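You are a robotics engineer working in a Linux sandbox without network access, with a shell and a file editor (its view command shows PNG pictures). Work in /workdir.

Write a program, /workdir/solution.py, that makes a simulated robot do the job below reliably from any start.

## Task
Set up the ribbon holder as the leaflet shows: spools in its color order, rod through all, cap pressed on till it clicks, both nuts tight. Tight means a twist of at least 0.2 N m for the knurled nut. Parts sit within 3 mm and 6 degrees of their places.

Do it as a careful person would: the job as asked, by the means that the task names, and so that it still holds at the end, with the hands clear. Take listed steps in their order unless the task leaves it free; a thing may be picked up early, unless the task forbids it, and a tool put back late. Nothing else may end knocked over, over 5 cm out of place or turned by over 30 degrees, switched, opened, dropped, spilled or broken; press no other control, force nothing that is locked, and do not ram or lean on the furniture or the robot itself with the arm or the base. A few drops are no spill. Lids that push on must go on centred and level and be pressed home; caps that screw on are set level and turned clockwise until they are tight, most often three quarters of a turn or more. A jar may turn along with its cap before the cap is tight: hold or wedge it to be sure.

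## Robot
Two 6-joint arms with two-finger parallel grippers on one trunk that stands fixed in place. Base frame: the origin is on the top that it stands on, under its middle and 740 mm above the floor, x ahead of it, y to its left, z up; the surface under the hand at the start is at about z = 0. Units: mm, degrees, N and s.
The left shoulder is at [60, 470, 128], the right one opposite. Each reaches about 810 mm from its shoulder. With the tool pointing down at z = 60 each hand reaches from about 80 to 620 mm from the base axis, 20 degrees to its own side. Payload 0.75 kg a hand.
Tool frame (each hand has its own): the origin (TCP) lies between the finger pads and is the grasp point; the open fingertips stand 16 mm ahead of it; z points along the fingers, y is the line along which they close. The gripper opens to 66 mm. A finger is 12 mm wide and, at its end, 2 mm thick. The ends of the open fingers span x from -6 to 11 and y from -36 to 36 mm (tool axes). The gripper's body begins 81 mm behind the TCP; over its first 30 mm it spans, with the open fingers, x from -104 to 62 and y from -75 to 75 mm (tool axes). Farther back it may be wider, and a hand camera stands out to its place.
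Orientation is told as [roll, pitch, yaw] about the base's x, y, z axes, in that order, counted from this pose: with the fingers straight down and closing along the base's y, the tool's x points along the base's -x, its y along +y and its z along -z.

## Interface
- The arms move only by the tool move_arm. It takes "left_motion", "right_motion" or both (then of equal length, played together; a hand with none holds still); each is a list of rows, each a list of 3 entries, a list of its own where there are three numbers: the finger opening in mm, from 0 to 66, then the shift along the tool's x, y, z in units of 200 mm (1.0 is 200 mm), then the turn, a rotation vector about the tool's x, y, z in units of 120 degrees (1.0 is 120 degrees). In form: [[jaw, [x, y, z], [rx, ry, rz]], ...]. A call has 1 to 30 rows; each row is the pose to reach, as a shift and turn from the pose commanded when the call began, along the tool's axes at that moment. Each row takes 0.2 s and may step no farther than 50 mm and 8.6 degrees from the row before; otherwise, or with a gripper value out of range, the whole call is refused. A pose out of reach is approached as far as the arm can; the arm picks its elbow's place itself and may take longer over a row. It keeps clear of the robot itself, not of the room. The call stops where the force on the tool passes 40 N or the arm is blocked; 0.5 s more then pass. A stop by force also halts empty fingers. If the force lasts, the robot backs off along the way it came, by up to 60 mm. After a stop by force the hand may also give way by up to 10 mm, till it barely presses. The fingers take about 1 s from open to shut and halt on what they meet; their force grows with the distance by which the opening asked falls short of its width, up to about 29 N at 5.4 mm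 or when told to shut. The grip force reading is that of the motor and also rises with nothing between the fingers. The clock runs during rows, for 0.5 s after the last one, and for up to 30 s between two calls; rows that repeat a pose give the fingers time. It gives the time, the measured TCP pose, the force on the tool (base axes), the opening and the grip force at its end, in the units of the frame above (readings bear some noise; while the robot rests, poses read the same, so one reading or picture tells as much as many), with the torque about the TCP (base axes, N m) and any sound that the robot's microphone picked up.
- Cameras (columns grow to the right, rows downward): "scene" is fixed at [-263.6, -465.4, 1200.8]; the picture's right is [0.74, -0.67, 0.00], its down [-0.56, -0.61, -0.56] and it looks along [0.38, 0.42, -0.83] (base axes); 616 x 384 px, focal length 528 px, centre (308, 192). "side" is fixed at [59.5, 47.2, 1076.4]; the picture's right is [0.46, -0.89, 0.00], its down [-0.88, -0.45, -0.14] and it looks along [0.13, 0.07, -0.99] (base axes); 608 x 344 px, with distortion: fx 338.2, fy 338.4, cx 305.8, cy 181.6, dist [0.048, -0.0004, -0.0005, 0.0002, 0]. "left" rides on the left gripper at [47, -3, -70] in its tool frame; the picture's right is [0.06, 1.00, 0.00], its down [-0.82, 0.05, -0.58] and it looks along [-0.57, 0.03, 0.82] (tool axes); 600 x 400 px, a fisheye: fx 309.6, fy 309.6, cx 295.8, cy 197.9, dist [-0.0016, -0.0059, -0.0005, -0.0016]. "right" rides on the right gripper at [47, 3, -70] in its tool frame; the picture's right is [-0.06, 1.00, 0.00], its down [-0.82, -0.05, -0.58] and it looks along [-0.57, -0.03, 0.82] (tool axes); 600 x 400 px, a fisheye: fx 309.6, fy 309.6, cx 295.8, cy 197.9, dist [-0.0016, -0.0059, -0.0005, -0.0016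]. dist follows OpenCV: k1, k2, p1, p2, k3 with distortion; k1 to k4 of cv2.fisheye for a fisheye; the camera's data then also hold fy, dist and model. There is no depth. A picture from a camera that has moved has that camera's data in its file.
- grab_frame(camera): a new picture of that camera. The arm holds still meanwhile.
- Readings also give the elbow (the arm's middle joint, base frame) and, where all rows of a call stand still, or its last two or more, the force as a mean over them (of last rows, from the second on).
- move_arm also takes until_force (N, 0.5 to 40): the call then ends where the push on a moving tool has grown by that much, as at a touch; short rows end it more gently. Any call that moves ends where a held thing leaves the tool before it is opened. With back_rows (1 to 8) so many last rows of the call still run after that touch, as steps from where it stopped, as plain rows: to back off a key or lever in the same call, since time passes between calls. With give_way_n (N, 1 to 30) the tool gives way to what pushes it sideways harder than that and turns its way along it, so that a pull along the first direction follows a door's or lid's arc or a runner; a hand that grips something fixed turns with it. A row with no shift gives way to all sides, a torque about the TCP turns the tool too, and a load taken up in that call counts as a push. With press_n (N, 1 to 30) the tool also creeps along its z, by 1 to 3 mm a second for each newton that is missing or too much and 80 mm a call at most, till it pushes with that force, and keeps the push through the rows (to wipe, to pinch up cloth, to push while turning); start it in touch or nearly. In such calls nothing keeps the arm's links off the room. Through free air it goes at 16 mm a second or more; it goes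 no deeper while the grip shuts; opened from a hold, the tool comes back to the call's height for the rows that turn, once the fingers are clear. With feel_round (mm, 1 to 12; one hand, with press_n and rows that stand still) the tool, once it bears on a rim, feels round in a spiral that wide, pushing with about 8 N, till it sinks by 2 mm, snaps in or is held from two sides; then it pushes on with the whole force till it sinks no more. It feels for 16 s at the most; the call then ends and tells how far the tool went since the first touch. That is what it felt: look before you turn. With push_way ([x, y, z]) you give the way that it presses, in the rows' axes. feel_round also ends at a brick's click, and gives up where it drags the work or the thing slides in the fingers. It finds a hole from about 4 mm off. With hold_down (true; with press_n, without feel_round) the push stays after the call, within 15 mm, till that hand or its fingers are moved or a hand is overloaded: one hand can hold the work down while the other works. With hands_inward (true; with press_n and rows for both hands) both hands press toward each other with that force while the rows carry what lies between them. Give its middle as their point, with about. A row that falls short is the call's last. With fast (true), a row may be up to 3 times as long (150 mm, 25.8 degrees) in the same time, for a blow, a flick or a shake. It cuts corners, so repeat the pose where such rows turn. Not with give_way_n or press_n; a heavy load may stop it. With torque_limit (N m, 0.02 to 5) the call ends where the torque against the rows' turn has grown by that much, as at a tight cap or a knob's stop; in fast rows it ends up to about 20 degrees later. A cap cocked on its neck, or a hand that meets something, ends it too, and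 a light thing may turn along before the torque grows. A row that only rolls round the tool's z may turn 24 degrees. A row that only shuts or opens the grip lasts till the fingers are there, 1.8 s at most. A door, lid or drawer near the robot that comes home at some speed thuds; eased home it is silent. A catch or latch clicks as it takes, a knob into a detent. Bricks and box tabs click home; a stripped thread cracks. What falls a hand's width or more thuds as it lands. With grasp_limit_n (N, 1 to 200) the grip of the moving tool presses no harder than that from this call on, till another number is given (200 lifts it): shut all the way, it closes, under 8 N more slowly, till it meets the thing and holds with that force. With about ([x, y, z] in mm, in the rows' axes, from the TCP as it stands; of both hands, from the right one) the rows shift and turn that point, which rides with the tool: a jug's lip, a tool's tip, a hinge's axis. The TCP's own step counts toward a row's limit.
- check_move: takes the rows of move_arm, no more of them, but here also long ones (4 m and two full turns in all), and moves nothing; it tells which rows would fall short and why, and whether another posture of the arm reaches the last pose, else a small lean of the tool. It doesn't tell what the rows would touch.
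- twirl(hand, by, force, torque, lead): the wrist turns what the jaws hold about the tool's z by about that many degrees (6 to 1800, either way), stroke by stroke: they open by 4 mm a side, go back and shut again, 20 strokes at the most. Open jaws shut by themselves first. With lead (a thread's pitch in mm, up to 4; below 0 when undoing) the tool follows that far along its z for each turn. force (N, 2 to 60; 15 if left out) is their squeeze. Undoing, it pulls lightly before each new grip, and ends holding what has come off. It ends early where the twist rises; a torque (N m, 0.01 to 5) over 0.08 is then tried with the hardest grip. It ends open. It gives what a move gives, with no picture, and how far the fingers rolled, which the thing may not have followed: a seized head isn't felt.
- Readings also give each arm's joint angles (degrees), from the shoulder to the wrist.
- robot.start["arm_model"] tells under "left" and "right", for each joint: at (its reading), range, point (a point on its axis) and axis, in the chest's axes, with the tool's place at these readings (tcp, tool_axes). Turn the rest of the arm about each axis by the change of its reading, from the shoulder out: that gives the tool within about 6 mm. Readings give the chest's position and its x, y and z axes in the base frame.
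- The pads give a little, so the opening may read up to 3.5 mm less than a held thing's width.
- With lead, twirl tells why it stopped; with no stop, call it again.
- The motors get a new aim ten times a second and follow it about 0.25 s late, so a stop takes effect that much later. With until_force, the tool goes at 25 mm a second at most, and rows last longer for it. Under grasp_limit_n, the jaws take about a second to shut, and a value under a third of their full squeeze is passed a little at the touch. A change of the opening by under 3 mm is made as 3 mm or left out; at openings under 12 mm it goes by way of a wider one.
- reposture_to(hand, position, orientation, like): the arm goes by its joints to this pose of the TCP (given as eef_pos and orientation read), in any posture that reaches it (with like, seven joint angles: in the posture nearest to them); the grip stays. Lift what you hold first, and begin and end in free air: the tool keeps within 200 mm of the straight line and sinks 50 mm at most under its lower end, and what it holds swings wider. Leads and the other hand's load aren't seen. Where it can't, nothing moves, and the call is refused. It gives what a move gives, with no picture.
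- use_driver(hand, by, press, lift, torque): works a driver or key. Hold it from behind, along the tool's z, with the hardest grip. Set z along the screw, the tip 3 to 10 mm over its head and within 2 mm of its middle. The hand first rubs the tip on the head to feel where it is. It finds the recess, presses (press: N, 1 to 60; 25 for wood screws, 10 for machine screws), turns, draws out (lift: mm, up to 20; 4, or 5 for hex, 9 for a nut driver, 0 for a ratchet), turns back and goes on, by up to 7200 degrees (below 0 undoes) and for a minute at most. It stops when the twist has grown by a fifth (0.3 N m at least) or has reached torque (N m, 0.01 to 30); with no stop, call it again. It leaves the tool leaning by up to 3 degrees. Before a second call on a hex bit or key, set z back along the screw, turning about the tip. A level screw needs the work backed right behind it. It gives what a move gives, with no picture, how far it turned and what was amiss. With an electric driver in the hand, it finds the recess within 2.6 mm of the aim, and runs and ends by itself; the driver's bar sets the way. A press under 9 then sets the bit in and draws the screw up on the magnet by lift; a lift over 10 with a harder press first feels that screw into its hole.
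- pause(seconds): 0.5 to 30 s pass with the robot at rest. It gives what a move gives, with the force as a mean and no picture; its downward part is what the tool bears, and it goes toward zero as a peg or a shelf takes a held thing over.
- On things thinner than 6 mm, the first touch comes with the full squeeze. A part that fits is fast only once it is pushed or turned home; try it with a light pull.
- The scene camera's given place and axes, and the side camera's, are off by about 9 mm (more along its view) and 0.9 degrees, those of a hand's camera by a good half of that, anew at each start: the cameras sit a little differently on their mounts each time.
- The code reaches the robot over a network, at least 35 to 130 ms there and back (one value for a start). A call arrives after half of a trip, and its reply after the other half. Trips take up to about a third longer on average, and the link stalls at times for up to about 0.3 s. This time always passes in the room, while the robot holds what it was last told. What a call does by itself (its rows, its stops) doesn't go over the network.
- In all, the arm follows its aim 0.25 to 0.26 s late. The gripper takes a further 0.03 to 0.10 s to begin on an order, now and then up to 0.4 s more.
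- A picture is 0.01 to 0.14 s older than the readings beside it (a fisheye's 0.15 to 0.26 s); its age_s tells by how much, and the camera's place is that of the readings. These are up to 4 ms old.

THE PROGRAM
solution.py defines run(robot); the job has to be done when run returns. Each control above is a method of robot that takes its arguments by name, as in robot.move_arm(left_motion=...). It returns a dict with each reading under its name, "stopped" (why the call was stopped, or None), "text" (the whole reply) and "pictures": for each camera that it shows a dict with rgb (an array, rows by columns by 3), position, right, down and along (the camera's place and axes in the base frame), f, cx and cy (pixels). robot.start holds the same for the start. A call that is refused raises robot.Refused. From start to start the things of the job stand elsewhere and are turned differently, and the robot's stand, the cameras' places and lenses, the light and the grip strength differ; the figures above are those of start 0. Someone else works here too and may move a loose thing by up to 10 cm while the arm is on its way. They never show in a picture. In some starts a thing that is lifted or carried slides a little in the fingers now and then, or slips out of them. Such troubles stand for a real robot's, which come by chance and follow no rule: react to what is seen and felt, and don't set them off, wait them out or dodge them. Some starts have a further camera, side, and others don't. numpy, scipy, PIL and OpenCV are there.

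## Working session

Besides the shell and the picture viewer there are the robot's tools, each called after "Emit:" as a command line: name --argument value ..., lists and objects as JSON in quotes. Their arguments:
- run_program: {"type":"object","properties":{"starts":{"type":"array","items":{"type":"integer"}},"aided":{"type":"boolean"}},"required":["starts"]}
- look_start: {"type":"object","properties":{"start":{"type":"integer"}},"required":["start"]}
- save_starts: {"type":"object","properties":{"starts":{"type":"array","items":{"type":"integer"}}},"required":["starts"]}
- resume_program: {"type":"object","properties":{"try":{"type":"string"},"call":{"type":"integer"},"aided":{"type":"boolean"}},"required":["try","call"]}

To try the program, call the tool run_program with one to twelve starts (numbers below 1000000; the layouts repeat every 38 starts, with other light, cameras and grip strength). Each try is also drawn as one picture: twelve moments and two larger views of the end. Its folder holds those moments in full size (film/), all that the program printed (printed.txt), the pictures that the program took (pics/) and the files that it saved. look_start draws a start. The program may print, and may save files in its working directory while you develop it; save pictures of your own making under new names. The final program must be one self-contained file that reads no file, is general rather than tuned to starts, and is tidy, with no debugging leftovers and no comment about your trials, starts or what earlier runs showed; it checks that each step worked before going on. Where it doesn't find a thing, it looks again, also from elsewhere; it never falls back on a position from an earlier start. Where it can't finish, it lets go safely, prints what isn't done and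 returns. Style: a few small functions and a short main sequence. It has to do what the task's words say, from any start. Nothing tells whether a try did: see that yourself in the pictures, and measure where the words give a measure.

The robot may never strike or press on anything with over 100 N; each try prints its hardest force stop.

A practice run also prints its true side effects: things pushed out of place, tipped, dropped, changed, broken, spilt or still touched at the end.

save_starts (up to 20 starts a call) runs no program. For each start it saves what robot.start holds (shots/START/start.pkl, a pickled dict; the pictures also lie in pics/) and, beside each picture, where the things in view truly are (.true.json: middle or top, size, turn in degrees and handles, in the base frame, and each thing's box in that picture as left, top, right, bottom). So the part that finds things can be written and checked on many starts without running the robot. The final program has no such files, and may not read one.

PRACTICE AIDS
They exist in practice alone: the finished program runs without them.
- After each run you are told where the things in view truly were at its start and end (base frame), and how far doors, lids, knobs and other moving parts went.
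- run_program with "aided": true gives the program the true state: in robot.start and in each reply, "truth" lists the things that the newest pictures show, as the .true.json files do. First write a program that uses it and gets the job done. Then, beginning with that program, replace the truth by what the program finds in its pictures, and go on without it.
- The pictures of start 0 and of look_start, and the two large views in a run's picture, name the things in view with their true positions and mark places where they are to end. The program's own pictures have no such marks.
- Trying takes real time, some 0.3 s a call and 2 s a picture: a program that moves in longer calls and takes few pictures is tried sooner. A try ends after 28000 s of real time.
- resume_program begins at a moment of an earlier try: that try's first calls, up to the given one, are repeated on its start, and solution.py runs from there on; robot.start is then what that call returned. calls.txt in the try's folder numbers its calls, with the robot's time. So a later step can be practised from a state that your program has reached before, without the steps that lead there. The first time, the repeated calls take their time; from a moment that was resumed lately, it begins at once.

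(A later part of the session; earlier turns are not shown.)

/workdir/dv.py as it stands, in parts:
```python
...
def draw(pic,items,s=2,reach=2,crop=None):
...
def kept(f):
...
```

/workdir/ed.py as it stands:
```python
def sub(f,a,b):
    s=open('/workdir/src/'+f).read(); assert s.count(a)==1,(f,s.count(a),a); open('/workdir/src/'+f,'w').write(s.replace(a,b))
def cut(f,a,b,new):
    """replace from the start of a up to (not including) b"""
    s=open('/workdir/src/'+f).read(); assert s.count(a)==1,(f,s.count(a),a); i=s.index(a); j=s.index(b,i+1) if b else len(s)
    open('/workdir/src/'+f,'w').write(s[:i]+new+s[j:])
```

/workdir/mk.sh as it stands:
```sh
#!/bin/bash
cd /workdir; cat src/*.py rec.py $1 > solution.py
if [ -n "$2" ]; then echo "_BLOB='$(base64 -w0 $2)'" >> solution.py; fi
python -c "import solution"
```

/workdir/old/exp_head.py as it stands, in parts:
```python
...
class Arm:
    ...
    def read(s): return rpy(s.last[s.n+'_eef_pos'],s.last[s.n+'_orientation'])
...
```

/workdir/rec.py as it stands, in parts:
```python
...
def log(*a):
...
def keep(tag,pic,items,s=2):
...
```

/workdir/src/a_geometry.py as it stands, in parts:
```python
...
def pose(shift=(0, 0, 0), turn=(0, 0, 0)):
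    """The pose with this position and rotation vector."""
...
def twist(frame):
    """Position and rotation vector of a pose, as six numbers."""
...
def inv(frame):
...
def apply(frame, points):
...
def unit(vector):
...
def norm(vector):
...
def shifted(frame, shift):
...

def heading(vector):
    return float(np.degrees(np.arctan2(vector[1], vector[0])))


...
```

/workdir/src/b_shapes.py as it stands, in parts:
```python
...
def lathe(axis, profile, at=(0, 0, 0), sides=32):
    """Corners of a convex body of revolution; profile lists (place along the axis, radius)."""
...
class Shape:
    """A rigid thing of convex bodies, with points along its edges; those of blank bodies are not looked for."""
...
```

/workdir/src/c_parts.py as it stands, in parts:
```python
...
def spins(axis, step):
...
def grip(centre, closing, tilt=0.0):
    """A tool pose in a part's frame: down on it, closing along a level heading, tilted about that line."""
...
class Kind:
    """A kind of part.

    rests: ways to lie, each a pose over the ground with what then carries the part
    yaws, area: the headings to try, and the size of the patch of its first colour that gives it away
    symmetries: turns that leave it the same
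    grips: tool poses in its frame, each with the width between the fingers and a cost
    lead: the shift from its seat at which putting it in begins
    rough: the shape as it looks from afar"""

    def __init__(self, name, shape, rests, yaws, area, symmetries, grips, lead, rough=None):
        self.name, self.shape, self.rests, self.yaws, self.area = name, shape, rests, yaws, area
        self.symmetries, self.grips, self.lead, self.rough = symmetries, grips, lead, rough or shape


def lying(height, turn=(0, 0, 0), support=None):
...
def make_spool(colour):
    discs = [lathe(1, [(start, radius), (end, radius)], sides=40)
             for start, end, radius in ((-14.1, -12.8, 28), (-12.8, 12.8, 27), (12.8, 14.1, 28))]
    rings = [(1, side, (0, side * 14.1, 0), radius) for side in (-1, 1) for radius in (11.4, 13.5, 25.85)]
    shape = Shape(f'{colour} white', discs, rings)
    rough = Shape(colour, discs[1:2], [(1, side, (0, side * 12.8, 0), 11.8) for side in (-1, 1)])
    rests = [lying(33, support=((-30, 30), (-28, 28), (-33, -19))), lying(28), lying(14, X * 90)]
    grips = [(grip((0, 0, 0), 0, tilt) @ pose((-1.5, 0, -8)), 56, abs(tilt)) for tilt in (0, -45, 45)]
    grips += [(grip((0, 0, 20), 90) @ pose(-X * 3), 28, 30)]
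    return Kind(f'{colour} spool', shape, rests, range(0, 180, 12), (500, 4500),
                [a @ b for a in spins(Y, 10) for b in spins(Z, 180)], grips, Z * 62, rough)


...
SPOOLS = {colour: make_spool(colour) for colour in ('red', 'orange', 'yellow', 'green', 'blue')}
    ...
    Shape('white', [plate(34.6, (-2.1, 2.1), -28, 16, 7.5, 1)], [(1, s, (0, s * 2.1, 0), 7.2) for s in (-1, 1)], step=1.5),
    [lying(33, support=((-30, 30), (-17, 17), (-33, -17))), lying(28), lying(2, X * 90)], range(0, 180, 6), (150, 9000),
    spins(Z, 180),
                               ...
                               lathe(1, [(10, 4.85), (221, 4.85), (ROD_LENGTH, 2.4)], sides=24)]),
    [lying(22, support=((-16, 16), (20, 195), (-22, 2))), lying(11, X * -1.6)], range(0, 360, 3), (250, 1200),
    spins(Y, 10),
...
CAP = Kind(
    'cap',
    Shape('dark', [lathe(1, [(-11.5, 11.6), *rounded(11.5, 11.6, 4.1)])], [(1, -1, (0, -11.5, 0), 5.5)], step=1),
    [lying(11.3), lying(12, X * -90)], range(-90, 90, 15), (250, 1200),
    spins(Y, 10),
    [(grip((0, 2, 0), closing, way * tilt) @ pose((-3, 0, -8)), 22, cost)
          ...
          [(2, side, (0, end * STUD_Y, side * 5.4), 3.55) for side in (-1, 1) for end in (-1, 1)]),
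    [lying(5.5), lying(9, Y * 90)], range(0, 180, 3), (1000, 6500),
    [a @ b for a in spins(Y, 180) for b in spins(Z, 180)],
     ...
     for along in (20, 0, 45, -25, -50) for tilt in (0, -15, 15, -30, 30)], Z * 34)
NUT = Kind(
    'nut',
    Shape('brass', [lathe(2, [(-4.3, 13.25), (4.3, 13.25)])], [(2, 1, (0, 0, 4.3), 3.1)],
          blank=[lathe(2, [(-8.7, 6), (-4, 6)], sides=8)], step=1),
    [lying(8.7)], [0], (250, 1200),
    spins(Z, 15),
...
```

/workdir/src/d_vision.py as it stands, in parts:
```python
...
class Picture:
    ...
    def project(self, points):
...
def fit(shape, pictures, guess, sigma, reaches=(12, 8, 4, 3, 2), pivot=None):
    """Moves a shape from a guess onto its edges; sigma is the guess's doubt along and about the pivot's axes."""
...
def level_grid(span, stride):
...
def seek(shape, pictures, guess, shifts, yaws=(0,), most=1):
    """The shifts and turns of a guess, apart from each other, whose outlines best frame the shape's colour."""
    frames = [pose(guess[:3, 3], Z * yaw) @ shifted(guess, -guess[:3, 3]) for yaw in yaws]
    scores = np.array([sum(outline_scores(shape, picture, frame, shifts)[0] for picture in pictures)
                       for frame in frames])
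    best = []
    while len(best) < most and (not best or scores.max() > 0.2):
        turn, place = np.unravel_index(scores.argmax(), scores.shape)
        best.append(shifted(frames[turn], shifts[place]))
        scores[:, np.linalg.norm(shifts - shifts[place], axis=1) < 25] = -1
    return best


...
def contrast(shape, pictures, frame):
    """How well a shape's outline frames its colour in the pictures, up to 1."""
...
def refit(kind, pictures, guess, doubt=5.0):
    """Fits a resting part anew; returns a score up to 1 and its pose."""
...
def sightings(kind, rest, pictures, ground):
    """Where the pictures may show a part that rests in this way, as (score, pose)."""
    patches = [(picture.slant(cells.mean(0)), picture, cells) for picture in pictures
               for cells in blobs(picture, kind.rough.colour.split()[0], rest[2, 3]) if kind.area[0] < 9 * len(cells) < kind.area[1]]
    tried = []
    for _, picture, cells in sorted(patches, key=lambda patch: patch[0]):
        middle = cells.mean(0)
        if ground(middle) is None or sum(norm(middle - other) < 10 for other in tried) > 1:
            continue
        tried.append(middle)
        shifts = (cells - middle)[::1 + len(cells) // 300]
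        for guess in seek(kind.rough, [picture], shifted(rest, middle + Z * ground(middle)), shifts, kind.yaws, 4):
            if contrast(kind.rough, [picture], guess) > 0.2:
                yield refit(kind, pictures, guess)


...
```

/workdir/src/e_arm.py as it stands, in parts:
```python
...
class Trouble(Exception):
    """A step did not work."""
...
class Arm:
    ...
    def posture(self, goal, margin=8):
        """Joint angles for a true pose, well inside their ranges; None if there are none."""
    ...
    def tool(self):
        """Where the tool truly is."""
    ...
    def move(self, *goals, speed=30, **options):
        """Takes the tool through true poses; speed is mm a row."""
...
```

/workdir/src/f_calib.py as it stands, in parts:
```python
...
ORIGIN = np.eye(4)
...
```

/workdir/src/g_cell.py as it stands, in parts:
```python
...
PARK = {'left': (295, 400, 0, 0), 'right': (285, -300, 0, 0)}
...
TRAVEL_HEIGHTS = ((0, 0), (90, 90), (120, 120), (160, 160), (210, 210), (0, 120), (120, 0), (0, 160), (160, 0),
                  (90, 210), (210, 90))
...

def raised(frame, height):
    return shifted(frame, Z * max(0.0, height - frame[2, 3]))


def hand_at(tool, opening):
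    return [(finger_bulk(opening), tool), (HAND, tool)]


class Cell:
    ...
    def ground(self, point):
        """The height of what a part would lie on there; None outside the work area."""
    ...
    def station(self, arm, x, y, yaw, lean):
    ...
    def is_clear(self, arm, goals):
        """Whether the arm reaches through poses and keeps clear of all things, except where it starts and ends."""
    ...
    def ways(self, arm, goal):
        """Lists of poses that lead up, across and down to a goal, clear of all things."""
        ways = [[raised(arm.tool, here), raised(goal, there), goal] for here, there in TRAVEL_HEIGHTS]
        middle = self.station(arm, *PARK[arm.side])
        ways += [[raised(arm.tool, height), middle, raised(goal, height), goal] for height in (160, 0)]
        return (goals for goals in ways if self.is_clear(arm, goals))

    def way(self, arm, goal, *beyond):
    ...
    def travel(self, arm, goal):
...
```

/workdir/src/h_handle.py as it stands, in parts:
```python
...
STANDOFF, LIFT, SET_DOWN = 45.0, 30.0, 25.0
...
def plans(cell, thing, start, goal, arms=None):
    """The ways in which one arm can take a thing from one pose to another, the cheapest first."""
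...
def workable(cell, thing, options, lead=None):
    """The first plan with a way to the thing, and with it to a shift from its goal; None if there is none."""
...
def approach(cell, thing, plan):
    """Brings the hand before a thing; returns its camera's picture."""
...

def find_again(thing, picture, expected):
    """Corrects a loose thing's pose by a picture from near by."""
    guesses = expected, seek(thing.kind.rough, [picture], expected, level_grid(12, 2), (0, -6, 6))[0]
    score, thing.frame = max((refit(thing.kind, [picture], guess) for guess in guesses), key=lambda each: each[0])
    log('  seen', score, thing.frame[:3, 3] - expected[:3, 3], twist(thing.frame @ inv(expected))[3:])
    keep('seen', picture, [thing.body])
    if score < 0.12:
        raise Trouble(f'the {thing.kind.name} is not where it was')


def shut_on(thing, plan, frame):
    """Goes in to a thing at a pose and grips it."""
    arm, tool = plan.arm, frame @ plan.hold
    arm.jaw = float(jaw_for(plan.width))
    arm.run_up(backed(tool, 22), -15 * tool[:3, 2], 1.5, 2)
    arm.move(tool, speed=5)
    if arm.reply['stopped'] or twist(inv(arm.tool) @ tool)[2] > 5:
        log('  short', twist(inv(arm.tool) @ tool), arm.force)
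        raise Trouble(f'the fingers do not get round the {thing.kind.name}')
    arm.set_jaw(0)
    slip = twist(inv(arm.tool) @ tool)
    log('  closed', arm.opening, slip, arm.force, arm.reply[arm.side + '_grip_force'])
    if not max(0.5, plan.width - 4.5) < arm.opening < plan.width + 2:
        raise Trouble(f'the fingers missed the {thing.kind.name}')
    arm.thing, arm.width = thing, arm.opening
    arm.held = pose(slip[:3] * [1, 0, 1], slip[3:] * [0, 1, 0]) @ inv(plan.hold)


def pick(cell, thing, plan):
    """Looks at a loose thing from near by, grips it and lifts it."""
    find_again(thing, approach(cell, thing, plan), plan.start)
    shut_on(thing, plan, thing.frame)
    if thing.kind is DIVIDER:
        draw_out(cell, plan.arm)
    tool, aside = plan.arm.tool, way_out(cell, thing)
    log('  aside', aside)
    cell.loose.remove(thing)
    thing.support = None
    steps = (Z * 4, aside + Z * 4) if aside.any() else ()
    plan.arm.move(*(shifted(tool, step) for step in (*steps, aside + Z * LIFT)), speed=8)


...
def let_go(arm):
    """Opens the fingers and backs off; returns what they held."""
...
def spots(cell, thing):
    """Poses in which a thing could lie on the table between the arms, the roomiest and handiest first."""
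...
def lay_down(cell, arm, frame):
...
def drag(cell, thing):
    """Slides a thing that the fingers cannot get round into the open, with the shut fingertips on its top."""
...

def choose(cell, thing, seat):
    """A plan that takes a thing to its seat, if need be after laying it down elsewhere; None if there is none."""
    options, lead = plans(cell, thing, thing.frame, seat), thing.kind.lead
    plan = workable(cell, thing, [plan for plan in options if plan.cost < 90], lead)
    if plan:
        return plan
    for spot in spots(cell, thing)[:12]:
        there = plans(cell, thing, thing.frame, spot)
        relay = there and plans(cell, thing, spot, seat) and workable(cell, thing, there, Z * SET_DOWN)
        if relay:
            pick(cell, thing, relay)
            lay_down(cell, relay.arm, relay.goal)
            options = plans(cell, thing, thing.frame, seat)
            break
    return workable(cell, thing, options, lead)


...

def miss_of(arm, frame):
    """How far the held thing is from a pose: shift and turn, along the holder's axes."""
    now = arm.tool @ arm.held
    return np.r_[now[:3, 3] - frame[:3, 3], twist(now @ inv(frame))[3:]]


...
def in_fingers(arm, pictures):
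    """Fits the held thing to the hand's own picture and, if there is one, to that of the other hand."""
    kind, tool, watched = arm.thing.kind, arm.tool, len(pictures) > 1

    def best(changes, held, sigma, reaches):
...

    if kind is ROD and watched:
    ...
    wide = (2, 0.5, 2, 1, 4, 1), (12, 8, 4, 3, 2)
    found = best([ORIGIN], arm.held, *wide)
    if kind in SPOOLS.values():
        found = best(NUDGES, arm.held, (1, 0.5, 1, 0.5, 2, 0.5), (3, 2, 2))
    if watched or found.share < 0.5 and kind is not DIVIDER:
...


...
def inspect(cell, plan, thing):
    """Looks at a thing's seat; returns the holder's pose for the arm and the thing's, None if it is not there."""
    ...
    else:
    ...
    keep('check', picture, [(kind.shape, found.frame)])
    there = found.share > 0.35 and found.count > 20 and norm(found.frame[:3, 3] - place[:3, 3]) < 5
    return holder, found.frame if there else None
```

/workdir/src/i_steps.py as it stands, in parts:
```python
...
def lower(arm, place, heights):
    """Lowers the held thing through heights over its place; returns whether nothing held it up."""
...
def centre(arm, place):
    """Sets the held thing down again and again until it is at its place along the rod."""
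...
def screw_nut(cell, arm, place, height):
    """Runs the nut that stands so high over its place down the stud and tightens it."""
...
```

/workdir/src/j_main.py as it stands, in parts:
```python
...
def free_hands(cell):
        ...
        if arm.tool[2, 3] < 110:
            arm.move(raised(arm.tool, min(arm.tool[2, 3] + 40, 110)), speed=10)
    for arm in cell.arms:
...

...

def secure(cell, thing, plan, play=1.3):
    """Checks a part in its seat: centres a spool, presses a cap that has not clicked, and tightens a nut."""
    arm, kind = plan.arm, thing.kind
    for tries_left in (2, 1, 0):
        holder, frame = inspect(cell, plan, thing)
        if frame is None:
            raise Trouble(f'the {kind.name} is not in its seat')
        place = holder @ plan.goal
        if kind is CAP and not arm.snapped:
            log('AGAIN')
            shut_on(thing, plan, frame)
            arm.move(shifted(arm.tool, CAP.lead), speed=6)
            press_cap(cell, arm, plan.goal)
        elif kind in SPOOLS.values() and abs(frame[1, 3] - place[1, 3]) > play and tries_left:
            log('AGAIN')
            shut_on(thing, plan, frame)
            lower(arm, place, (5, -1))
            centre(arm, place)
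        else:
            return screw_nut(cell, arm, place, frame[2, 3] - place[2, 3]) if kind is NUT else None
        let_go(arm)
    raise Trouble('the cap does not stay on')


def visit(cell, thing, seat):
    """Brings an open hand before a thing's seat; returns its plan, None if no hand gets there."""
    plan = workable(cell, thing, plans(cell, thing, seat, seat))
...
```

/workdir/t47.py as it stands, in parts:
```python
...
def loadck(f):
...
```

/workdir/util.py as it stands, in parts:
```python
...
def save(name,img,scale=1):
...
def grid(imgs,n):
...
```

```bash
cd /workdir && python - <<'E'
from ed import *
# yaw groups
sub('c_parts.py',"yaws, area: the headings to try, and the size","yaws, area: groups of headings, in each of which the best is tried, and the size")
sub('c_parts.py',"of the patch of its first colour that gives it away","of the patch of its first colour")
sub('c_parts.py',"rests, range(0, 180, 12), (500, 4500)","rests, [range(0, 180, 12)], (500, 4500)")
sub('c_parts.py',"lying(2, X * 90)], range(0, 180, 6), (150, 9000)","lying(2, X * 90)], [range(0, 180, 6)], (150, 9000)")
sub('c_parts.py',"range(0, 360, 3), (250, 1200)","[range(0, 360, 3)], (250, 1200)")
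sub('c_parts.py',"range(-90, 90, 15), (250, 1200)","[range(-90, 0, 15), range(0, 90, 15)], (250, 1200)")
sub('c_parts.py',"range(0, 180, 3), (1000, 6500)","[range(0, 180, 3)], (1000, 6500)")
sub('c_parts.py',"[lying(8.7)], [0], (250","[lying(8.7)], [[0]], (250")
sub('d_vision.py',"""        for guess in seek(kind.rough, [picture], shifted(rest, middle + Z * ground(middle)), shifts, kind.yaws, 4):
            if contrast(kind.rough, [picture], guess) > 0.2:
                yield refit(kind, pictures, guess)
""","""        for yaws in kind.yaws:
            for guess in seek(kind.rough, [picture], shifted(rest, middle + Z * ground(middle)), shifts, yaws, 4):
                if contrast(kind.rough, [picture], guess) > 0.2:
                    yield refit(kind, pictures, guess)
""")
sub('d_vision.py',"frames = [pose(guess[:3, 3], Z * yaw) @ shifted(guess, -guess[:3, 3]) for yaw in yaws]","frames = [turned(guess, Z * yaw) for yaw in yaws]")
sub('a_geometry.py','''def heading(vector):''','''def turned(frame, turn):
    return pose(frame[:3, 3], turn) @ shifted(frame, -frame[:3, 3])


def heading(vector):''')
# rising within reach
cut('g_cell.py','def raised(frame, height):','def hand_at','''def raised(arm, frame, height):
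    """A tool pose lifted to a height, and brought nearer to the shoulder if the arm needs that."""
    inward, rise = unit((arm.shoulder - frame[:3, 3]) * [1, 1, 0]), max(0.0, height - frame[2, 3])
    options = (shifted(frame, (Z + slope * inward) * rise) for slope in (0, 0.3, 0.6, 1))
    return next((option for option in options if arm.posture(option, 5) is not None), frame)


''')
sub('g_cell.py',"""        ways = [[raised(arm.tool, here), raised(goal, there), goal] for here, there in TRAVEL_HEIGHTS]
        middle = self.station(arm, *PARK[arm.side])
        ways += [[raised(arm.tool, height), middle, raised(goal, height), goal] for height in (160, 0)]
        return (goals for goals in ways if self.is_clear(arm, goals))
""","""        park = self.station(arm, *PARK[arm.side])
        for between, heights in (([], TRAVEL_HEIGHTS), ([park], ((160, 160), (0, 0)))):
            for here, there in heights:
                goals = [raised(arm, arm.tool, here), *between, raised(arm, goal, there), goal]
                if self.is_clear(arm, goals):
                    yield goals
""")
sub('j_main.py',"arm.move(raised(arm.tool, min(","arm.move(raised(arm, arm.tool, min(")
# picking loop
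cut('h_handle.py','def find_again','def shut_on','''def find_again(thing, picture, expected):
    """Corrects a loose thing's pose by a picture from near by; returns whether it is turned as expected."""
    guesses = [expected, seek(thing.kind.rough, [picture], expected, level_grid(12, 2), (0, -6, 6))[0]]
    guesses += [turned(guesses[1], Z * yaw) for yaw in (90, 180, 270) if thing.kind is CAP and abs(expected[2, 1]) < 0.5]
    score, thing.frame = max((refit(thing.kind, [picture], guess) for guess in guesses), key=lambda each: each[0])
    log('  seen', score, thing.frame[:3, 3] - expected[:3, 3], twist(thing.frame @ inv(expected))[3:])
    keep('seen', picture, [thing.body])
    if score < 0.12:
        raise Trouble(f'the {thing.kind.name} is not where it was')
    return norm(twist(thing.frame @ inv(expected))[3:]) < 25


''')
sub('h_handle.py','''    """Looks at a loose thing from near by, grips it and lifts it."""
    find_again(thing, approach(cell, thing, plan), plan.start)
    shut_on(thing, plan, thing.frame)
''','''    """Grips a loose thing and lifts it."""
    shut_on(thing, plan, thing.frame)
''')
cut('h_handle.py','def choose(cell','def miss_of','''def relay(cell, thing, seat):
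    """A plan that lays a thing down where it is easier to take to its seat; None if there is none."""
    options = [there._replace(cost=there.cost + onward.cost) for spot in spots(cell, thing)[:24]
               for onward in plans(cell, thing, spot, seat)[:1] for there in plans(cell, thing, thing.frame, spot)[:2]]
    return workable(cell, thing, sorted(options, key=lambda plan: plan.cost), Z * SET_DOWN)


def fetch(cell, thing, seat):
    """Brings a thing before its seat, if need be after dragging it or laying it down elsewhere; returns the plan."""
    lead, relayed = thing.kind.lead, False
    for _ in range(4):
        options = plans(cell, thing, thing.frame, seat)
        plan = workable(cell, thing, [plan for plan in options if plan.cost < 90], lead)
        detour = None if plan or relayed else relay(cell, thing, seat)
        plan = plan or detour or workable(cell, thing, options, lead)
        if plan is None:
            drag(cell, thing)
        elif find_again(thing, approach(cell, thing, plan), plan.start):
            pick(cell, thing, plan)
            if plan is not detour:
                cell.travel(plan.arm, shifted(plan.goal, lead) @ inv(plan.arm.held))
                return plan
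            lay_down(cell, plan.arm, plan.goal)
            relayed = True
    raise Trouble(f'no hand can get at the {thing.kind.name}')


''')
# nut in the fingers
sub('h_handle.py',"""    found = best([ORIGIN], arm.held, *wide)
    if kind in SPOOLS.values():
        found""","""    found = best([ORIGIN], arm.held, (2, 0.5, 0.1, 0.3, 0.3, 1) if kind is NUT else wide[0], wide[1])
    if kind in SPOOLS.values():
        found""")
sub('h_handle.py',"norm(found.frame[:3, 3] - place[:3, 3]) < 5","norm(found.frame[:3, 3] - place[:3, 3]) < (9 if kind is NUT else 5)")
cut('j_main.py','def secure(','def visit(','''def secure(cell, thing, plan, play=1.3):
    """Checks a part in its seat and sets it anew where it needs that; tightens a nut."""
    arm, kind = plan.arm, thing.kind
    for tries_left in (3, 2, 1, 0):
        holder, frame = inspect(cell, plan, thing)
        if frame is None:
            break
        place = holder @ plan.goal
        miss = frame[:3, 3] - place[:3, 3]
        if kind is CAP and not arm.snapped or kind is NUT and norm(miss[:2]) > 2:
            log('AGAIN')
            shut_on(thing, plan, frame)
            arm.move(shifted(place, kind.lead) @ inv(arm.held) if kind is CAP else shifted(arm.tool, Z * 15), speed=6)
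            (press_cap if kind is CAP else stand_nut)(cell, arm, plan.goal)
        elif kind in SPOOLS.values() and abs(miss[1]) > play and tries_left > 1:
            log('AGAIN')
            shut_on(thing, plan, frame)
            lower(arm, place, (5, -1))
            centre(arm, place)
        else:
            return screw_nut(cell, arm, place, miss[2]) if kind is NUT else None
        let_go(arm)
    raise Trouble(f'the {kind.name} is not in its seat')


''')
sub('j_main.py',"arm.move(shifted(place, kind.lead) @ inv(arm.held) if kind is CAP else shifted(arm.tool, Z * 15), speed=6)","arm.move(shifted(arm.tool, kind.lead * 0.75), speed=6)")
E
cat > t80.py <<'E'
from t47 import *
import time
cell=loadck(sorted(glob.glob('runs/041_start28/ck*'))[-1]); cell.make_room=lambda a:None
thing=[t for t in cell.loose if t.kind.name=='red spool'][0]; seat=pose((0,76,38))
t=time.time(); o=plans(cell,thing,thing.frame,seat); print(time.time()-t,[(p.arm.side,round(p.cost)) for p in o[:5]])
t=time.time(); S=spots(cell,thing); print(time.time()-t,len(S))
for s in S[:40]:
    a=plans(cell,thing,thing.frame,s); b=plans(cell,thing,s,seat); print(twist(s)[[0,1,5]].round(),[(p[0].arm.side,round(p[0].cost)) for p in (a,b) if p],end=' ; ')
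t=time.time(); p=relay(cell,thing,seat); print(time.time()-t,p.cost,twist(p.goal))
E
python t80.py
```

```text
2.671276569366455 []
1.4442365169525146 160
[ -58. -173.    0.] [('right', 2), ('left', 20)] ; [ -38. -173.    0.] [('right', 2), ('left', 23)] ; [ -18. -173.    0.] [('right', 2), ('left', 30)] ; [   2. -173.    0.] [('right', 2), ('left', 33)] ; [ -78. -173.    0.] [('right', 2), ('left', 12)] ; [  22. -173.    0.] [('right', 3), ('left', 40)] ; [   2. -173.   90.] [('right', 3), ('left', 27)] ; [ -58. -203.    0.] [('right', 2), ('left', 43)] ; [ -18. -173.   45.] [('right', 5), ('left', 42)] ; [ -38. -203.    0.] [('right', 2), ('left', 46)] ; [ -58. -203.   45.] [('right', 5), ('left', 40)] ; [   3. -143.    0.] [('right', 2), ('left', 21)] ; [ -78. -203.   90.] [('right', 4), ('left', 23)] ; [  22. -173.   90.] [('right', 3), ('left', 47)] ; [ -18. -203.    0.] [('right', 2), ('left', 51)] ; [ -38. -203.   45.] [('right', 5), ('left', 52)] ; [   2. -173.   45.] [('right', 5)] ; [ -58. -203.   90.] [('right', 4), ('left', 25)] ; [ -18. -173.   90.] [('right', 4), ('left', 23)] ; [ -18. -203.   45.] [('right', 5)] ; [   2. -203.    0.] [('right', 3)] ; [ -38. -203.   90.] [('right', 4), ('left', 32)] ; [ -58. -203.  135.] [('right', 1), ('left', 25)] ; [  42. -174.   90.] [('right', 3), ('left', 39)] ; [  23. -143.    0.] [('right', 2), ('left', 23)] ; [  22. -173.   45.] [('right', 5)] ; [ -38. -173.   45.] [('right', 5), ('left', 27)] ; [ -18. -203.   90.] [('right', 3), ('left', 32)] ; [   2. -173.  135.] [('right', 1), ('left', 23)] ; [   2. -203.   45.] [('right', 5)] ; [ -38. -203.  135.] [('right', 1), ('left', 33)] ; [  22. -203.    0.] [('right', 3)] ; [  42. -174.   45.] [('right', 5)] ; [ -18. -203.  135.] [('right', 1), ('left', 33)] ; [   2. -203.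   90.] [('right', 3), ('left', 32)] ; [  42. -174.    0.] [('right', 3), ('left', 42)] ; [  22. -203.   45.] [('right', 5)] ; [  22. -173.  135.] [('right', 1), ('left', 35)] ; [ -18. -173.  135.] [('right', 1), ('left', 23)] ; [ -78. -203.    0.] [('right', 2), ('left', 42)] ; 138.90385174751282 14.239928461899854 [ -77.65 -172.67   26.7     0.      0.    180.  ]
```

```bash
cd /workdir && python - <<'E'
from ed import *
cut('h_handle.py','def relay(cell','def fetch','''def relay(cell, thing, seat):
    """A plan that lays a thing down where it is easier to take to its seat; None if there is none."""
    onward = [plan for spot in spots(cell, thing)[:12] for plan in plans(cell, thing, spot, seat)[:1]]
    for later in sorted(onward, key=lambda plan: plan.cost):
        plan = workable(cell, thing, plans(cell, thing, thing.frame, later.start), Z * SET_DOWN)
        if plan:
            return plan
    return None


''')
E
ls runs/041_start25/ck* | tail -2; ls runs/041_start28/ck* | tail -1; ls runs/041_start26/ck* | tail -5
cat > t81.py <<'E'
from dv import *
import re
for d in sorted(glob.glob('runs/04[01]_start*')):
    L=open(d+'/notes.txt').read()
    for m in re.finditer(r'approach nut(?:.*\n){4,8}?\s*(\d+)   sight \S+ \S+ \[(.*?)\]',L):
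        p,fr=kept(f'{d}/k{int(m.group(1)):04d}_sight.pkl'); p.hiding=[]
        ch=np.array(m.group(2).split(),float); found=fr[0]
        # tool estimate: nut frame = tool @ held
        cam=p.frame; z=-found[:3,2]; 
        c=found[:3,3]; x=unit((cam[:3,3]-c)*[1,1,0]); tool=np.eye(4); tool[:3,:3]=np.c_[x,np.cross(-Z,x),-Z]; tool[:3,3]=c+Z*11-x*2.5
        before=tool@inv(pose(ch[:3],ch[3:]))@inv(tool)@found
        f=fit(NUT.shape,[p],before,(2,.5,.1,.3,.3,1),(12,8,4,3,2),tool)
        neck=lambda F:apply(inv(tool),apply(F,[0,0,-8.7]))-apply(inv(tool),apply(before,[0,0,-8.7]))
        print(d[5:],m.group(1),'old neck',neck(found).round(1),'new',round(f.share,2),neck(f.frame).round(1))
E
python t81.py
```

```text
runs/041_start25/ck0617.pkl
runs/041_start25/ck0824.pkl
runs/041_start28/ck0243.pkl
runs/041_start26/ck0500.pkl
runs/041_start26/ck0707.pkl
runs/041_start26/ck0733.pkl
runs/041_start26/ck0893.pkl
runs/041_start26/ck1047.pkl
040_start23 561 old neck [ 0.4  0.2 -0.7] new 0.68 [-0.   0.1 -0. ]
040_start23 820 old neck [ 0.4  0.3 -0.9] new 0.7 [-0.2  0.2 -0. ]
041_start25 630 old neck [-0.3 -0.2  0.4] new 0.67 [-0.1 -0.2 -0. ]
041_start25 837 old neck [-1.6 -0.1  3.4] new 0.25 [-0.9 -0.3 -0. ]
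041_start26 746 old neck [ 0.3  0.3 -1. ] new 0.61 [-0.4  0.2 -0. ]
041_start26 906 old neck [ 0.5  0.2 -0.6] new 0.76 [ 0.1  0.2 -0. ]
041_start31 620 old neck [-0.4  0.1  0.6] new 0.63 [ 0.3 -0.  -0. ]
041_start31 810 old neck [-0.9  0.1  0.4] new 0.46 [-0.5  0.1 -0. ]
041_start32 637 old neck [ 0.6  0.2 -0.6] new 0.68 [ 0.2  0.2 -0. ]
041_start32 792 old neck [-0.7  0.3  0.6] new 0.66 [-0.1  0.2 -0. ]
041_start33 831 old neck [-0.4  0.4 -0. ] new 0.71 [-0.4  0.4  0. ]
041_start33 982 old neck [0.2 0.4 0.4] new 0.65 [ 0.4  0.4 -0. ]
041_start34 661 old neck [ 0.2  0.4 -0.5] new 0.6 [-0.4  0.3  0. ]
041_start34 816 old neck [-0.3  0.5  0.3] new 0.58 [-0.1  0.4 -0. ]
041_start35 596 old neck [-0.5  0.1  0.8] new 0.66 [ 0.   0.1 -0. ]
041_start35 783 old neck [-0.9  0.1  0.7] new 0.62 [-0.5  0.1 -0. ]
041_start36 598 old neck [ 1.   0.6 -0.9] new 0.66 [ 0.4  0.5 -0. ]
041_start36 715 old neck [0.3 0.7 0.4] new 0.65 [ 0.5  0.6 -0. ]
041_start37 585 old neck [ 1.3  0.4 -0.9] new 0.64 [ 0.4  0.4 -0. ]
041_start37 737 old neck [ 0.5  0.3 -0.9] new 0.71 [-0.3  0.3 -0. ]
```

```bash
cd /workdir && cat > t82.py <<'E'
from dv import *
ims=[]
for f,ch in (('041_start25/k0837',[-0.6,-0.1,3.2,0.1,-3.6,0]),('041_start25/k0630',[-1.1,-0.1,0.5,0.2,2.4,0])):
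    p,fr=kept(f'runs/{f}_sight.pkl'); p.hiding=[]; found=fr[0]; cam=p.frame; ch=np.array(ch)
    c=found[:3,3]; x=unit((cam[:3,3]-c)*[1,1,0]); tool=np.eye(4); tool[:3,:3]=np.c_[x,np.cross(-Z,x),-Z]; tool[:3,3]=c+Z*11-x*2.5
    before=tool@inv(pose(ch[:3],ch[3:]))@inv(tool)@found
    print(f,p.focal,'dist',norm(cam[:3,3]-before[:3,3]))
    for tilt in (-12,-6,0,6,12):
        row=[]
        for dz in (-3,-2,-1,0,1,2,3,4):
            g=tool@pose((-.55*dz,0,dz))@inv(tool)@before; piv=tool.copy(); piv[:3,3]=g[:3,3]; g=piv@pose(turn=Y*tilt)@inv(piv)@g
            r=fit(NUT.shape,[p],g,(2,.5,.05,.1,.1,1),(8,4,3,2),piv); row.append((r.count,round(float(apply(inv(tool),r.frame[:3,3])[0]-apply(inv(tool),before[:3,3])[0]),1)))
        print(tilt,row)
    c=p.project(found[:3,3]).round().astype(int); crop=(c[0]-60,c[1]-60,c[0]+60,c[1]+60)
    ims.append(draw(p,[(NUT.shape,before)],7,crop=crop))
save('v/a.png',grid(ims,2),1)
E
python t82.py
```

```text
041_start25/k0837 [309.6 309.6] dist 86.02603172439703
-12 [(30, 1.3), (32, 1.0), (31, 0.8), (31, 0.2), (24, 0.4), (39, 0.1), (30, -0.4), (37, -1.0)]
-6 [(15, 0.1), (15, -0.2), (15, -0.5), (16, -0.8), (18, 0.1), (26, -0.2), (35, -0.6), (32, -1.4)]
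0 [(8, 1.0), (18, -0.3), (17, -0.6), (18, -0.8), (43, 0.2), (42, -0.2), (34, -0.9), (40, -1.6)]
6 [(33, 2.6), (45, 2.0), (42, 1.4), (33, 0.7), (32, -0.0), (35, -0.7), (40, -1.4), (44, -2.1)]
12 [(23, 2.7), (19, 1.6), (21, 0.6), (24, -0.1), (39, -0.8), (46, -1.3), (37, -1.7), (26, -2.0)]
041_start25/k0630 [309.6 309.6] dist 84.46400164899048
-12 [(23, 2.5), (24, 1.8), (23, 1.1), (26, 0.3), (26, -1.1), (36, -1.3), (37, -1.7), (33, -2.3)]
-6 [(24, 2.3), (24, 1.6), (26, 0.9), (27, 0.1), (33, -0.6), (39, -1.3), (28, -1.9), (33, -3.1)]
0 [(26, 2.0), (44, 0.9), (48, 0.5), (42, -0.1), (31, -0.9), (44, -1.6), (32, -2.3), (35, -3.1)]
6 [(36, 1.9), (32, 1.6), (43, 0.2), (35, -0.5), (33, -1.4), (33, -2.1), (40, -2.9), (43, -3.6)]
12 [(22, 1.5), (20, 0.9), (17, -0.3), (25, -1.3), (35, -2.2), (49, -2.8), (45, -3.3), (26, -3.6)]
```

View /workdir/v/a.png

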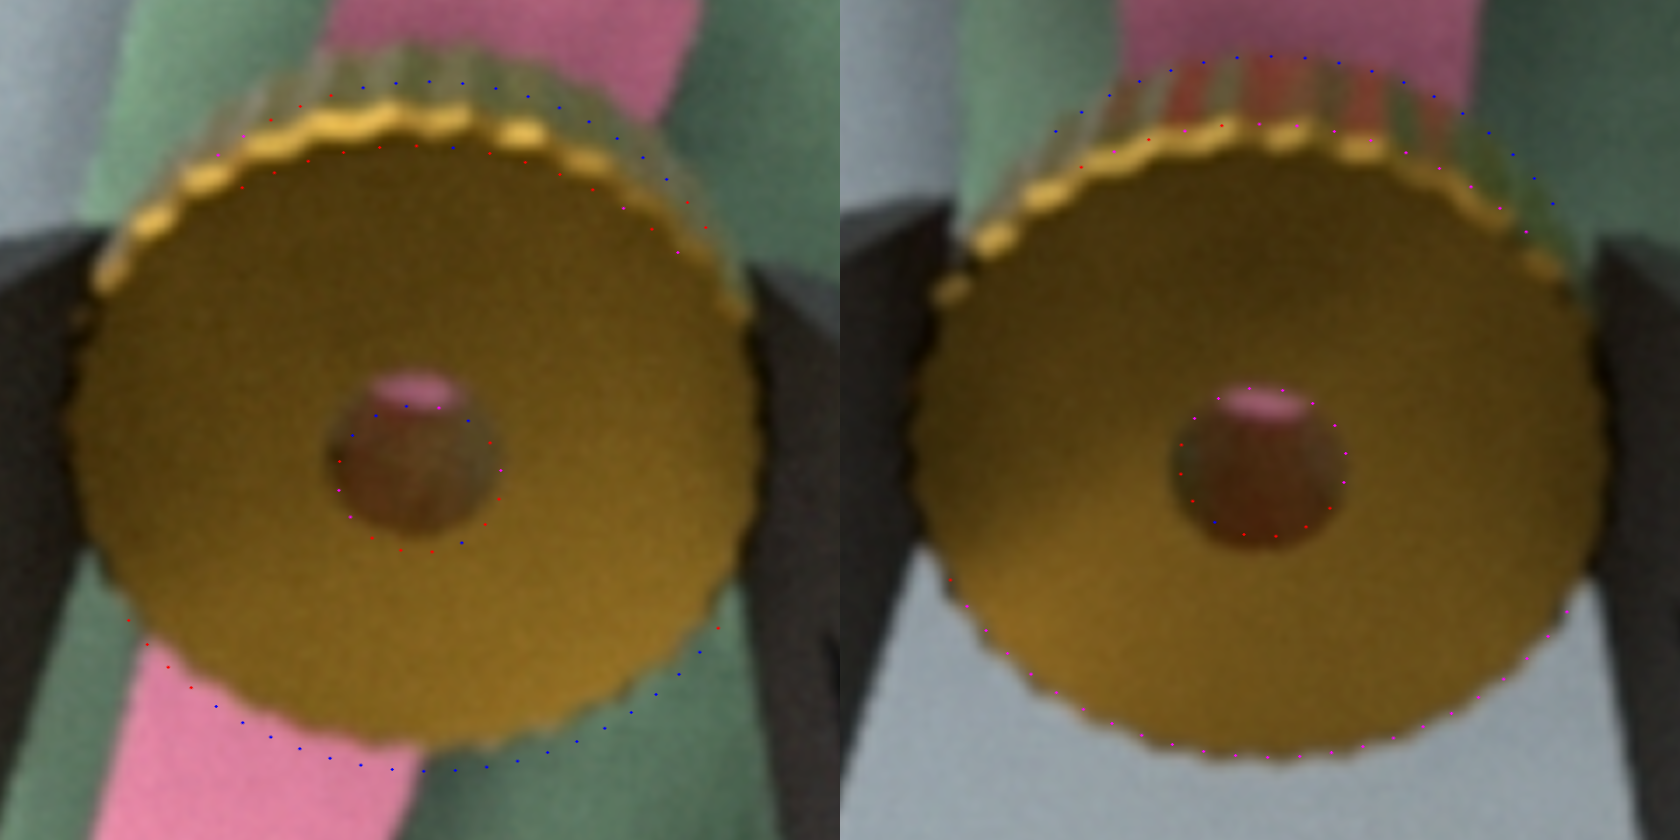

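```bash
cd /workdir && cat > t83.py <<'E'
from dv import *
import re
def mk(r,h): return Shape('brass',[lathe(2,[(3.8,r),(4.3,r)])],[(2,1,(0,0,4.3),h)],blank=[lathe(2,[(-4.3,r),(4,r)]),lathe(2,[(-8.7,6),(-4,6)],sides=8)],step=1)
S=[];C=[]
for d in sorted(glob.glob('runs/04[01]_start*')):
    L=open(d+'/notes.txt').read()
    for m in re.finditer(r'approach nut(?:.*\n){4,8}?\s*(\d+)   sight \S+ \S+ \[(.*?)\]',L):
        p,fr=kept(f'{d}/k{int(m.group(1)):04d}_sight.pkl'); p.hiding=[]
        ch=np.array(m.group(2).split(),float); found=fr[0]; cam=p.frame
        c=found[:3,3]; x=unit((cam[:3,3]-c)*[1,1,0]); tool=np.eye(4); tool[:3,:3]=np.c_[x,np.cross(-Z,x),-Z]; tool[:3,3]=c+Z*11-x*2.5
        S.append((p,tool,tool@inv(pose(ch[:3],ch[3:]))@inv(tool)@found))
    for m in re.finditer(r'(\d+)   check nut (\S+) \S+ \[(.*?)\]',L):
        ch=np.array(m.group(3).split(),float)
        if float(m.group(2))<.3 or abs(ch[1])>2: continue
        p,fr=kept(f'{d}/k{int(m.group(1)):04d}_check.pkl'); p.hiding=[]
        C.append((p,pose(fr[0][:3,3]-ch)))
for name,sh in (('old',NUT.shape),*[((r,h),mk(r,h)) for r,h in ((13.25,3.1),(13.1,3.25),(13.0,3.3),(12.9,3.3))]):
    for sig in ((2,.5,2,1,4,1),(2,.5,.2,.3,.5,1)):
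        R=[]
        for p,tool,before in S:
            f=fit(sh,[p],before,sig,(12,8,4,3,2),tool); R.append([f.share,*(apply(inv(tool)@f.frame,[0,0,-8.7])-apply(inv(tool)@before,[0,0,-8.7]))])
        R=np.array(R); print(name,'sight',sig[2],R.mean(0),R.std(0),'min share',R[:,0].min().round(2),R[3])
    R=[]
    for p,place in C:
        f=fit(sh,[p],place,(2,2,2,3,3,3),(8,4,3,2)); R.append([f.share,f.count,*(f.frame[:3,3]-place[:3,3])])
    R=np.array(R); print(name,'check',R.mean(0),R.std(0))
E
python t83.py
```

```text
old sight 2 [ 0.66 -0.13  0.26  0.17] [0.05 0.55 0.2  0.85] min share 0.55 [ 0.55 -0.83 -0.09  2.6 ]
old sight 0.2 [ 0.63 -0.05  0.21 -0.07] [0.11 0.35 0.22 0.03] min share 0.22 [ 0.22 -0.84 -0.33 -0.  ]
old check [ 0.76 77.63 -0.44 -0.5   1.47] [0.04 3.36 0.12 0.17 0.24]
(13.25, 3.1) sight 2 [ 0.86  0.34  0.25 -0.53] [0.03 0.38 0.24 0.25] min share 0.8 [ 0.86  1.44 -0.33 -0.59]
(13.25, 3.1) sight 0.2 [ 0.84  0.04  0.21 -0.06] [0.05 0.4  0.22 0.03] min share 0.68 [ 0.84  1.23 -0.29 -0.07]
(13.25, 3.1) check [ 0.98 66.74 -0.48 -0.21  1.87] [0.02 1.89 0.06 0.12 0.2 ]
(13.1, 3.25) sight 2 [ 0.86  0.55  0.24 -1.02] [0.03 0.31 0.23 0.4 ] min share 0.8 [ 0.91  0.93 -0.34  0.16]
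(13.1, 3.25) sight 0.2 [ 0.8  -0.23  0.22 -0.01] [0.09 0.42 0.21 0.05] min share 0.67 [ 0.91  0.82 -0.31  0.07]
(13.1, 3.25) check [ 0.93 62.21 -0.56  0.19  2.92] [0.02 2.74 0.06 0.11 0.21]
(13.0, 3.3) sight 2 [ 0.88  0.6   0.24 -1.24] [0.05 0.33 0.23 0.47] min share 0.71 [ 0.96  0.96 -0.32 -0.09]
(13.0, 3.3) sight 0.2 [ 0.93 -0.4   0.24  0.02] [0.05 0.39 0.22 0.04] min share 0.78 [ 0.96  0.81 -0.29  0.03]
(13.0, 3.3) check [ 0.91 61.21 -0.55  0.29  3.32] [0.02 3.07 0.13 0.34 0.61]
(12.9, 3.3) sight 2 [ 0.93  0.22  0.24 -0.82] [0.04 0.44 0.23 0.58] min share 0.86 [ 0.96  1.04 -0.31 -0.43]
(12.9, 3.3) sight 0.2 [ 0.93 -0.44  0.24 -0.01] [0.05 0.4  0.22 0.03] min share 0.78 [ 0.95  0.81 -0.26 -0.05]
(12.9, 3.3) check [ 0.9  61.53 -0.45  0.06  3.12] [0.02 2.21 0.16 0.55 0.9 ]
```

```bash
cd /workdir && python - <<'E'
from ed import *
cut('c_parts.py',"NUT = Kind(","PARTS = ","""NUT_NECK = lathe(2, [(-8.7, 6), (-4, 6)], sides=8)
NUT_HEAD = lathe(2, [(-4.3, 13.25), (4.3, 13.25)])
NUT = Kind(
    'nut',
    Shape('brass', [lathe(2, [(3.8, 13.25), (4.3, 13.25)])], [(2, 1, (0, 0, 4.3), 3.1)], [NUT_HEAD - Z * 0.1, NUT_NECK], 1),
    [lying(8.7)], [[0]], (250, 1200),
    spins(Z, 15),
    [(grip((0, 0, -5), 90, tilt) @ pose((-2.5, 0, -16 - tilt / 8)), 26.5, tilt * 5) for tilt in (0, 20, 40)], Z * 23,
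    rough=Shape('brass', [NUT_HEAD], [(2, 1, (0, 0, 4.3), 3.1)], [NUT_NECK], 1))
""")
sub('h_handle.py',"best([ORIGIN], arm.held, (2, 0.5, 0.1, 0.3, 0.3, 1) if kind is NUT else wide[0], wide[1])","best([ORIGIN], arm.held, *wide)")
E
sed -i 's/for name,sh in .*/for name,sh in (("new",NUT.shape),):/' t83.py; python t83.py
cat > t84.py <<'E'
from dv import *
import re
for d in sorted(glob.glob('runs/04[01]_start*')):
    L=open(d+'/notes.txt').read()
    for m in re.finditer(r'approach nut.*\n\s*(\d+)   seen (\S+) \[(.*?)\]',L):
        p,fr=kept(f'{d}/k{int(m.group(1)):04d}_seen.pkl'); p.hiding=[]; ch=np.array(m.group(3).split(),float)
        s,f=refit(NUT,[p],shifted(fr[0],-ch)); print(m.group(2),round(float(s),2),(f[:3,3]-fr[0][:3,3]).round(1),f[2,3].round(1),end=' | ')
E
python t84.py;  ./mk.sh exp6.py runs/041_start25/ck0617.pkl
```

```text
new sight 2 [ 0.86  0.34  0.25 -0.53] [0.03 0.38 0.24 0.25] min share 0.8 [ 0.86  1.44 -0.33 -0.59]
new sight 0.2 [ 0.84  0.04  0.21 -0.06] [0.05 0.4  0.22 0.03] min share 0.68 [ 0.84  1.23 -0.29 -0.07]
new check [ 0.98 66.74 -0.48 -0.21  1.87] [0.02 1.89 0.06 0.12 0.2 ]
0.56 0.67 [-0.1  0.1  0.3] 7.9 | 0.57 0.67 [-0.1  0.1  0.3] 7.5 | 0.68 0.79 [-0.   0.   0.1] 6.8 | 0.58 0.72 [ 0.  -0.1 -0.2] 7.1 | 0.59 0.71 [-0.1  0.2  0.4] 6.9 | 0.6 0.71 [-0.1  0.   0.2] 7.4 | 0.51 0.54 [-0.2  0.1  0.4] 7.3 | 0.5 0.58 [-0.1  0.2  0.3] 7.6 | 0.58 0.69 [-0.1  0.   0.3] 7.5 | 0.58 0.63 [-0.2  0.2  0.5] 7.8 | 0.55 0.67 [ 0.  -0.  -0.1] 7.4 | 0.54 0.62 [-0.   0.   0.1] 7.5 | 0.0 0.0 [0. 0. 0.] 6.1 | 0.67 0.72 [-0.3  0.8  1.4] 7.7 | 0.6 0.7 [-0.3  0.1  0.6] 8.1 | 0.58 0.74 [ 0.1 -0.1 -0.5] 6.2 | 0.6 0.65 [-0.1  0.1  0.4] 7.3 | 0.58 0.68 [-0.1  0.   0.2] 7.4 | 0.53 0.62 [-0.1 -0.   0.3] 8.4 | 0.54 0.66 [-0.1  0.   0.1] 7.1 | 0.55 0.65 [-0.1  0.   0.2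] 7.3 | 
```

Emit:
resume_program --try "041_start25" --call 617

```text
start 25: the program ran to its end; ended at 1511 s after 348 calls; force stops 0; side effects: none; picture: runs/042_start25/film.png
truly, at the start (base frame, mm): spool divider middle [179.0, 322.0, 27.0], turned -92.0 degrees; spool divider middle [178.0, 288.0, 27.0], turned -92.0 degrees; spool divider middle [177.0, 254.0, 27.0], turned -92.0 degrees; spool divider middle [175.0, 221.0, 27.0], turned -92.0 degrees; small ribbon spool middle [270.0, -275.0, 33.0], turned 149.0 degrees; small ribbon spool middle [356.0, -135.0, 33.0], turned 149.0 degrees; small ribbon spool middle [241.0, -322.0, 33.0], turned 149.0 degrees; small ribbon spool middle [327.0, -181.0, 33.0], turned 149.0 degrees; small ribbon spool middle [298.0, -228.0, 33.0], turned 149.0 degrees; spool rod middle [433.0, -181.0, 22.0], turned 177.0 degrees; guide bar middle [437.0, 81.0, 6.0], turned 102.0 degrees; rod cap middle [269.0, 273.0, 11.0], turned -170.0 degrees; knurled nut middle [555.0, 404.0, 7.0], turned -95.0 degrees; knurled nut middle [171.0, 134.0, 7.0], turned -1.0 degrees; spool cradle middle [297.0, -228.0, 7.0], turned -121.0 degrees; rod rest middle [434.0, -183.0, 12.0], turned -93.0 degrees
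truly, at the end (base frame, mm): spool divider middle [348.0, 167.0, 34.0], turned -90.0 degrees; spool divider middle [348.0, 129.0, 34.0], turned -90.0 degrees; spool divider middle [348.0, 91.0, 34.0], turned -90.0 degrees; spool divider middle [349.0, 53.0, 34.0], turned -90.0 degrees; small ribbon spool middle [350.0, 186.0, 40.0], turned 180.0 degrees; small ribbon spool middle [350.0, 147.0, 40.0], turned 180.0 degrees; small ribbon spool middle [347.0, 110.0, 40.0], turned -180.0 degrees; small ribbon spool middle [348.0, 71.0, 40.0], turned 0.0 degrees; small ribbon spool middle [349.0, 34.0, 40.0], turned -180.0 degrees; spool rod middle [348.0, 106.0, 39.0], turned -180.0 degrees; guide bar middle [271.0, 109.0, 25.0], turned 90.0 degrees; rod cap middle [348.0, 224.0, 39.0], turned 42.0 degrees; knurled nut middle [270.0, 28.0, 37.0], turned 180.0 degrees; knurled nut middle [270.0, 192.0, 37.0], turned -5.0 degrees; spool cradle middle [298.0, -228.0, 7.0], turned -122.0 degrees; globe middle [268.0, -490.0, 45.0], turned -90.0 degrees
DONE
```

```bash
cd /workdir && grep -v "turn \|holder 0\|run up" runs/042_start25/notes.txt | cut -c1-130 | head -60
```

```text
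 618 approach nut left cost 4 [209.7 293.5  17.2  21.5 178.7   0. ]
 622   seen 0.77 [-0.4 -0.1  0.6] [0.  0.  2.2]
 625   closed 25.8 [-0.2 -0.  -0.8  0.  -0.1  0.3] [ 0.6 -1.1  0.7] 33.0
 625   aside [0. 0. 0.]
 630   sight 0.87 45 [ 0.7 -0.1 -0.4 -0.   0.2  0.2] 
 635   going -1.5 [-0.6  0.2 -0.2  0.2  0.2 -0.1] [-1.9  4.3  7.8]
 640   check nut 0.97 56 [-0.6 -0.4  1.3] [ 0.9 -0.3 -0. ]
 646   nut 0.79 57 [-0.3 -0.8  5.8]
 655   nut 0.81 58 [-0.5 -0.7  4.9]
 664   nut 0.82 59 [-0.3 -0.7  3.9]
 672   nut 0.86 60 [-0.2 -0.8  3.2]
 680   nut 0.86 62 [-0.3 -0.8  2.3]
 691   nut 0.83 60 [-0.4 -0.8  1.5]
 728   twists [np.float64(0.08)]
 734   nut 0.79 57 [-0.5 -0.4  0.1]
 767   twists [np.float64(0.08), np.float64(0.47)]
 772 CHECKPOINT {'order': ['red', 'orange', 'yellow', 'green', 'blue'], 'step': 13} real 1089 clock 1228.8
 773 approach nut left cost 5 [-176.8   22.2   18.3  112.2  140.7    0. ]
 777   seen 0.72 [-0.2 -0.2 -0.2] [0.  0.  8.2]
 780   closed 25.5 [-0.1 -2.2 -0.6  0.4 -0.1  0.1] [-1.1  1.4 -0.3] 33.6
 780   aside [0. 0. 0.]
 785   sight 0.87 47 [ 0.6 -0.1 -0.9  0.1 -0.8 -0.2] 
 790   going -1.5 [-0.2 -0.8 -0.2 -0.1  0.1 -0.2] [-0.5 -2.5 13.4]
 795   check nut 1.0 58 [-0.4 -0.1  1.8] [ 0.8 -0.4 -0.2]
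 801   nut 0.82 59 [ 0.  -0.4  5.5]
 810   nut 0.82 59 [-0.2 -0.3  4.6]
 821   nut 0.82 59 [ 0.2 -0.5  3.7]
 830   nut 0.82 61 [-0.1 -0.4  2.6]
 841   nut 0.83 60 [ 0.  -0.6  1.8]
 852   nut 0.82 59 [ 0.1 -0.5  1. ]
 889   twists [np.float64(0.09)]
 895   nut 0.85 61 [ 0.1 -0.5  0.2]
 931   twists [np.float64(0.09), np.float64(0.39)]
 936 CHECKPOINT {'order': ['red', 'orange', 'yellow', 'green', 'blue'], 'step': 14} real 1361 clock 1469.0
 941   check red spool 0.65 127 [2.1 0.2 0.4] [0.3 0.  0. ]
 946   check orange spool 0.52 110 [ 1.9 -0.4  0.5] [ 0.1  0.  -0.1]
 951   check yellow spool 0.62 129 [-0.5  0.2  0.8] [ 0.1 -0.   0.3]
 956   check green spool 0.54 119 [ 0.4 -0.6  0.7] [ 0.1 -0.  -0.2]
 961   check blue spool 0.64 136 [ 1.  -0.1  0.9] [-0.  -0.   0.1]
```

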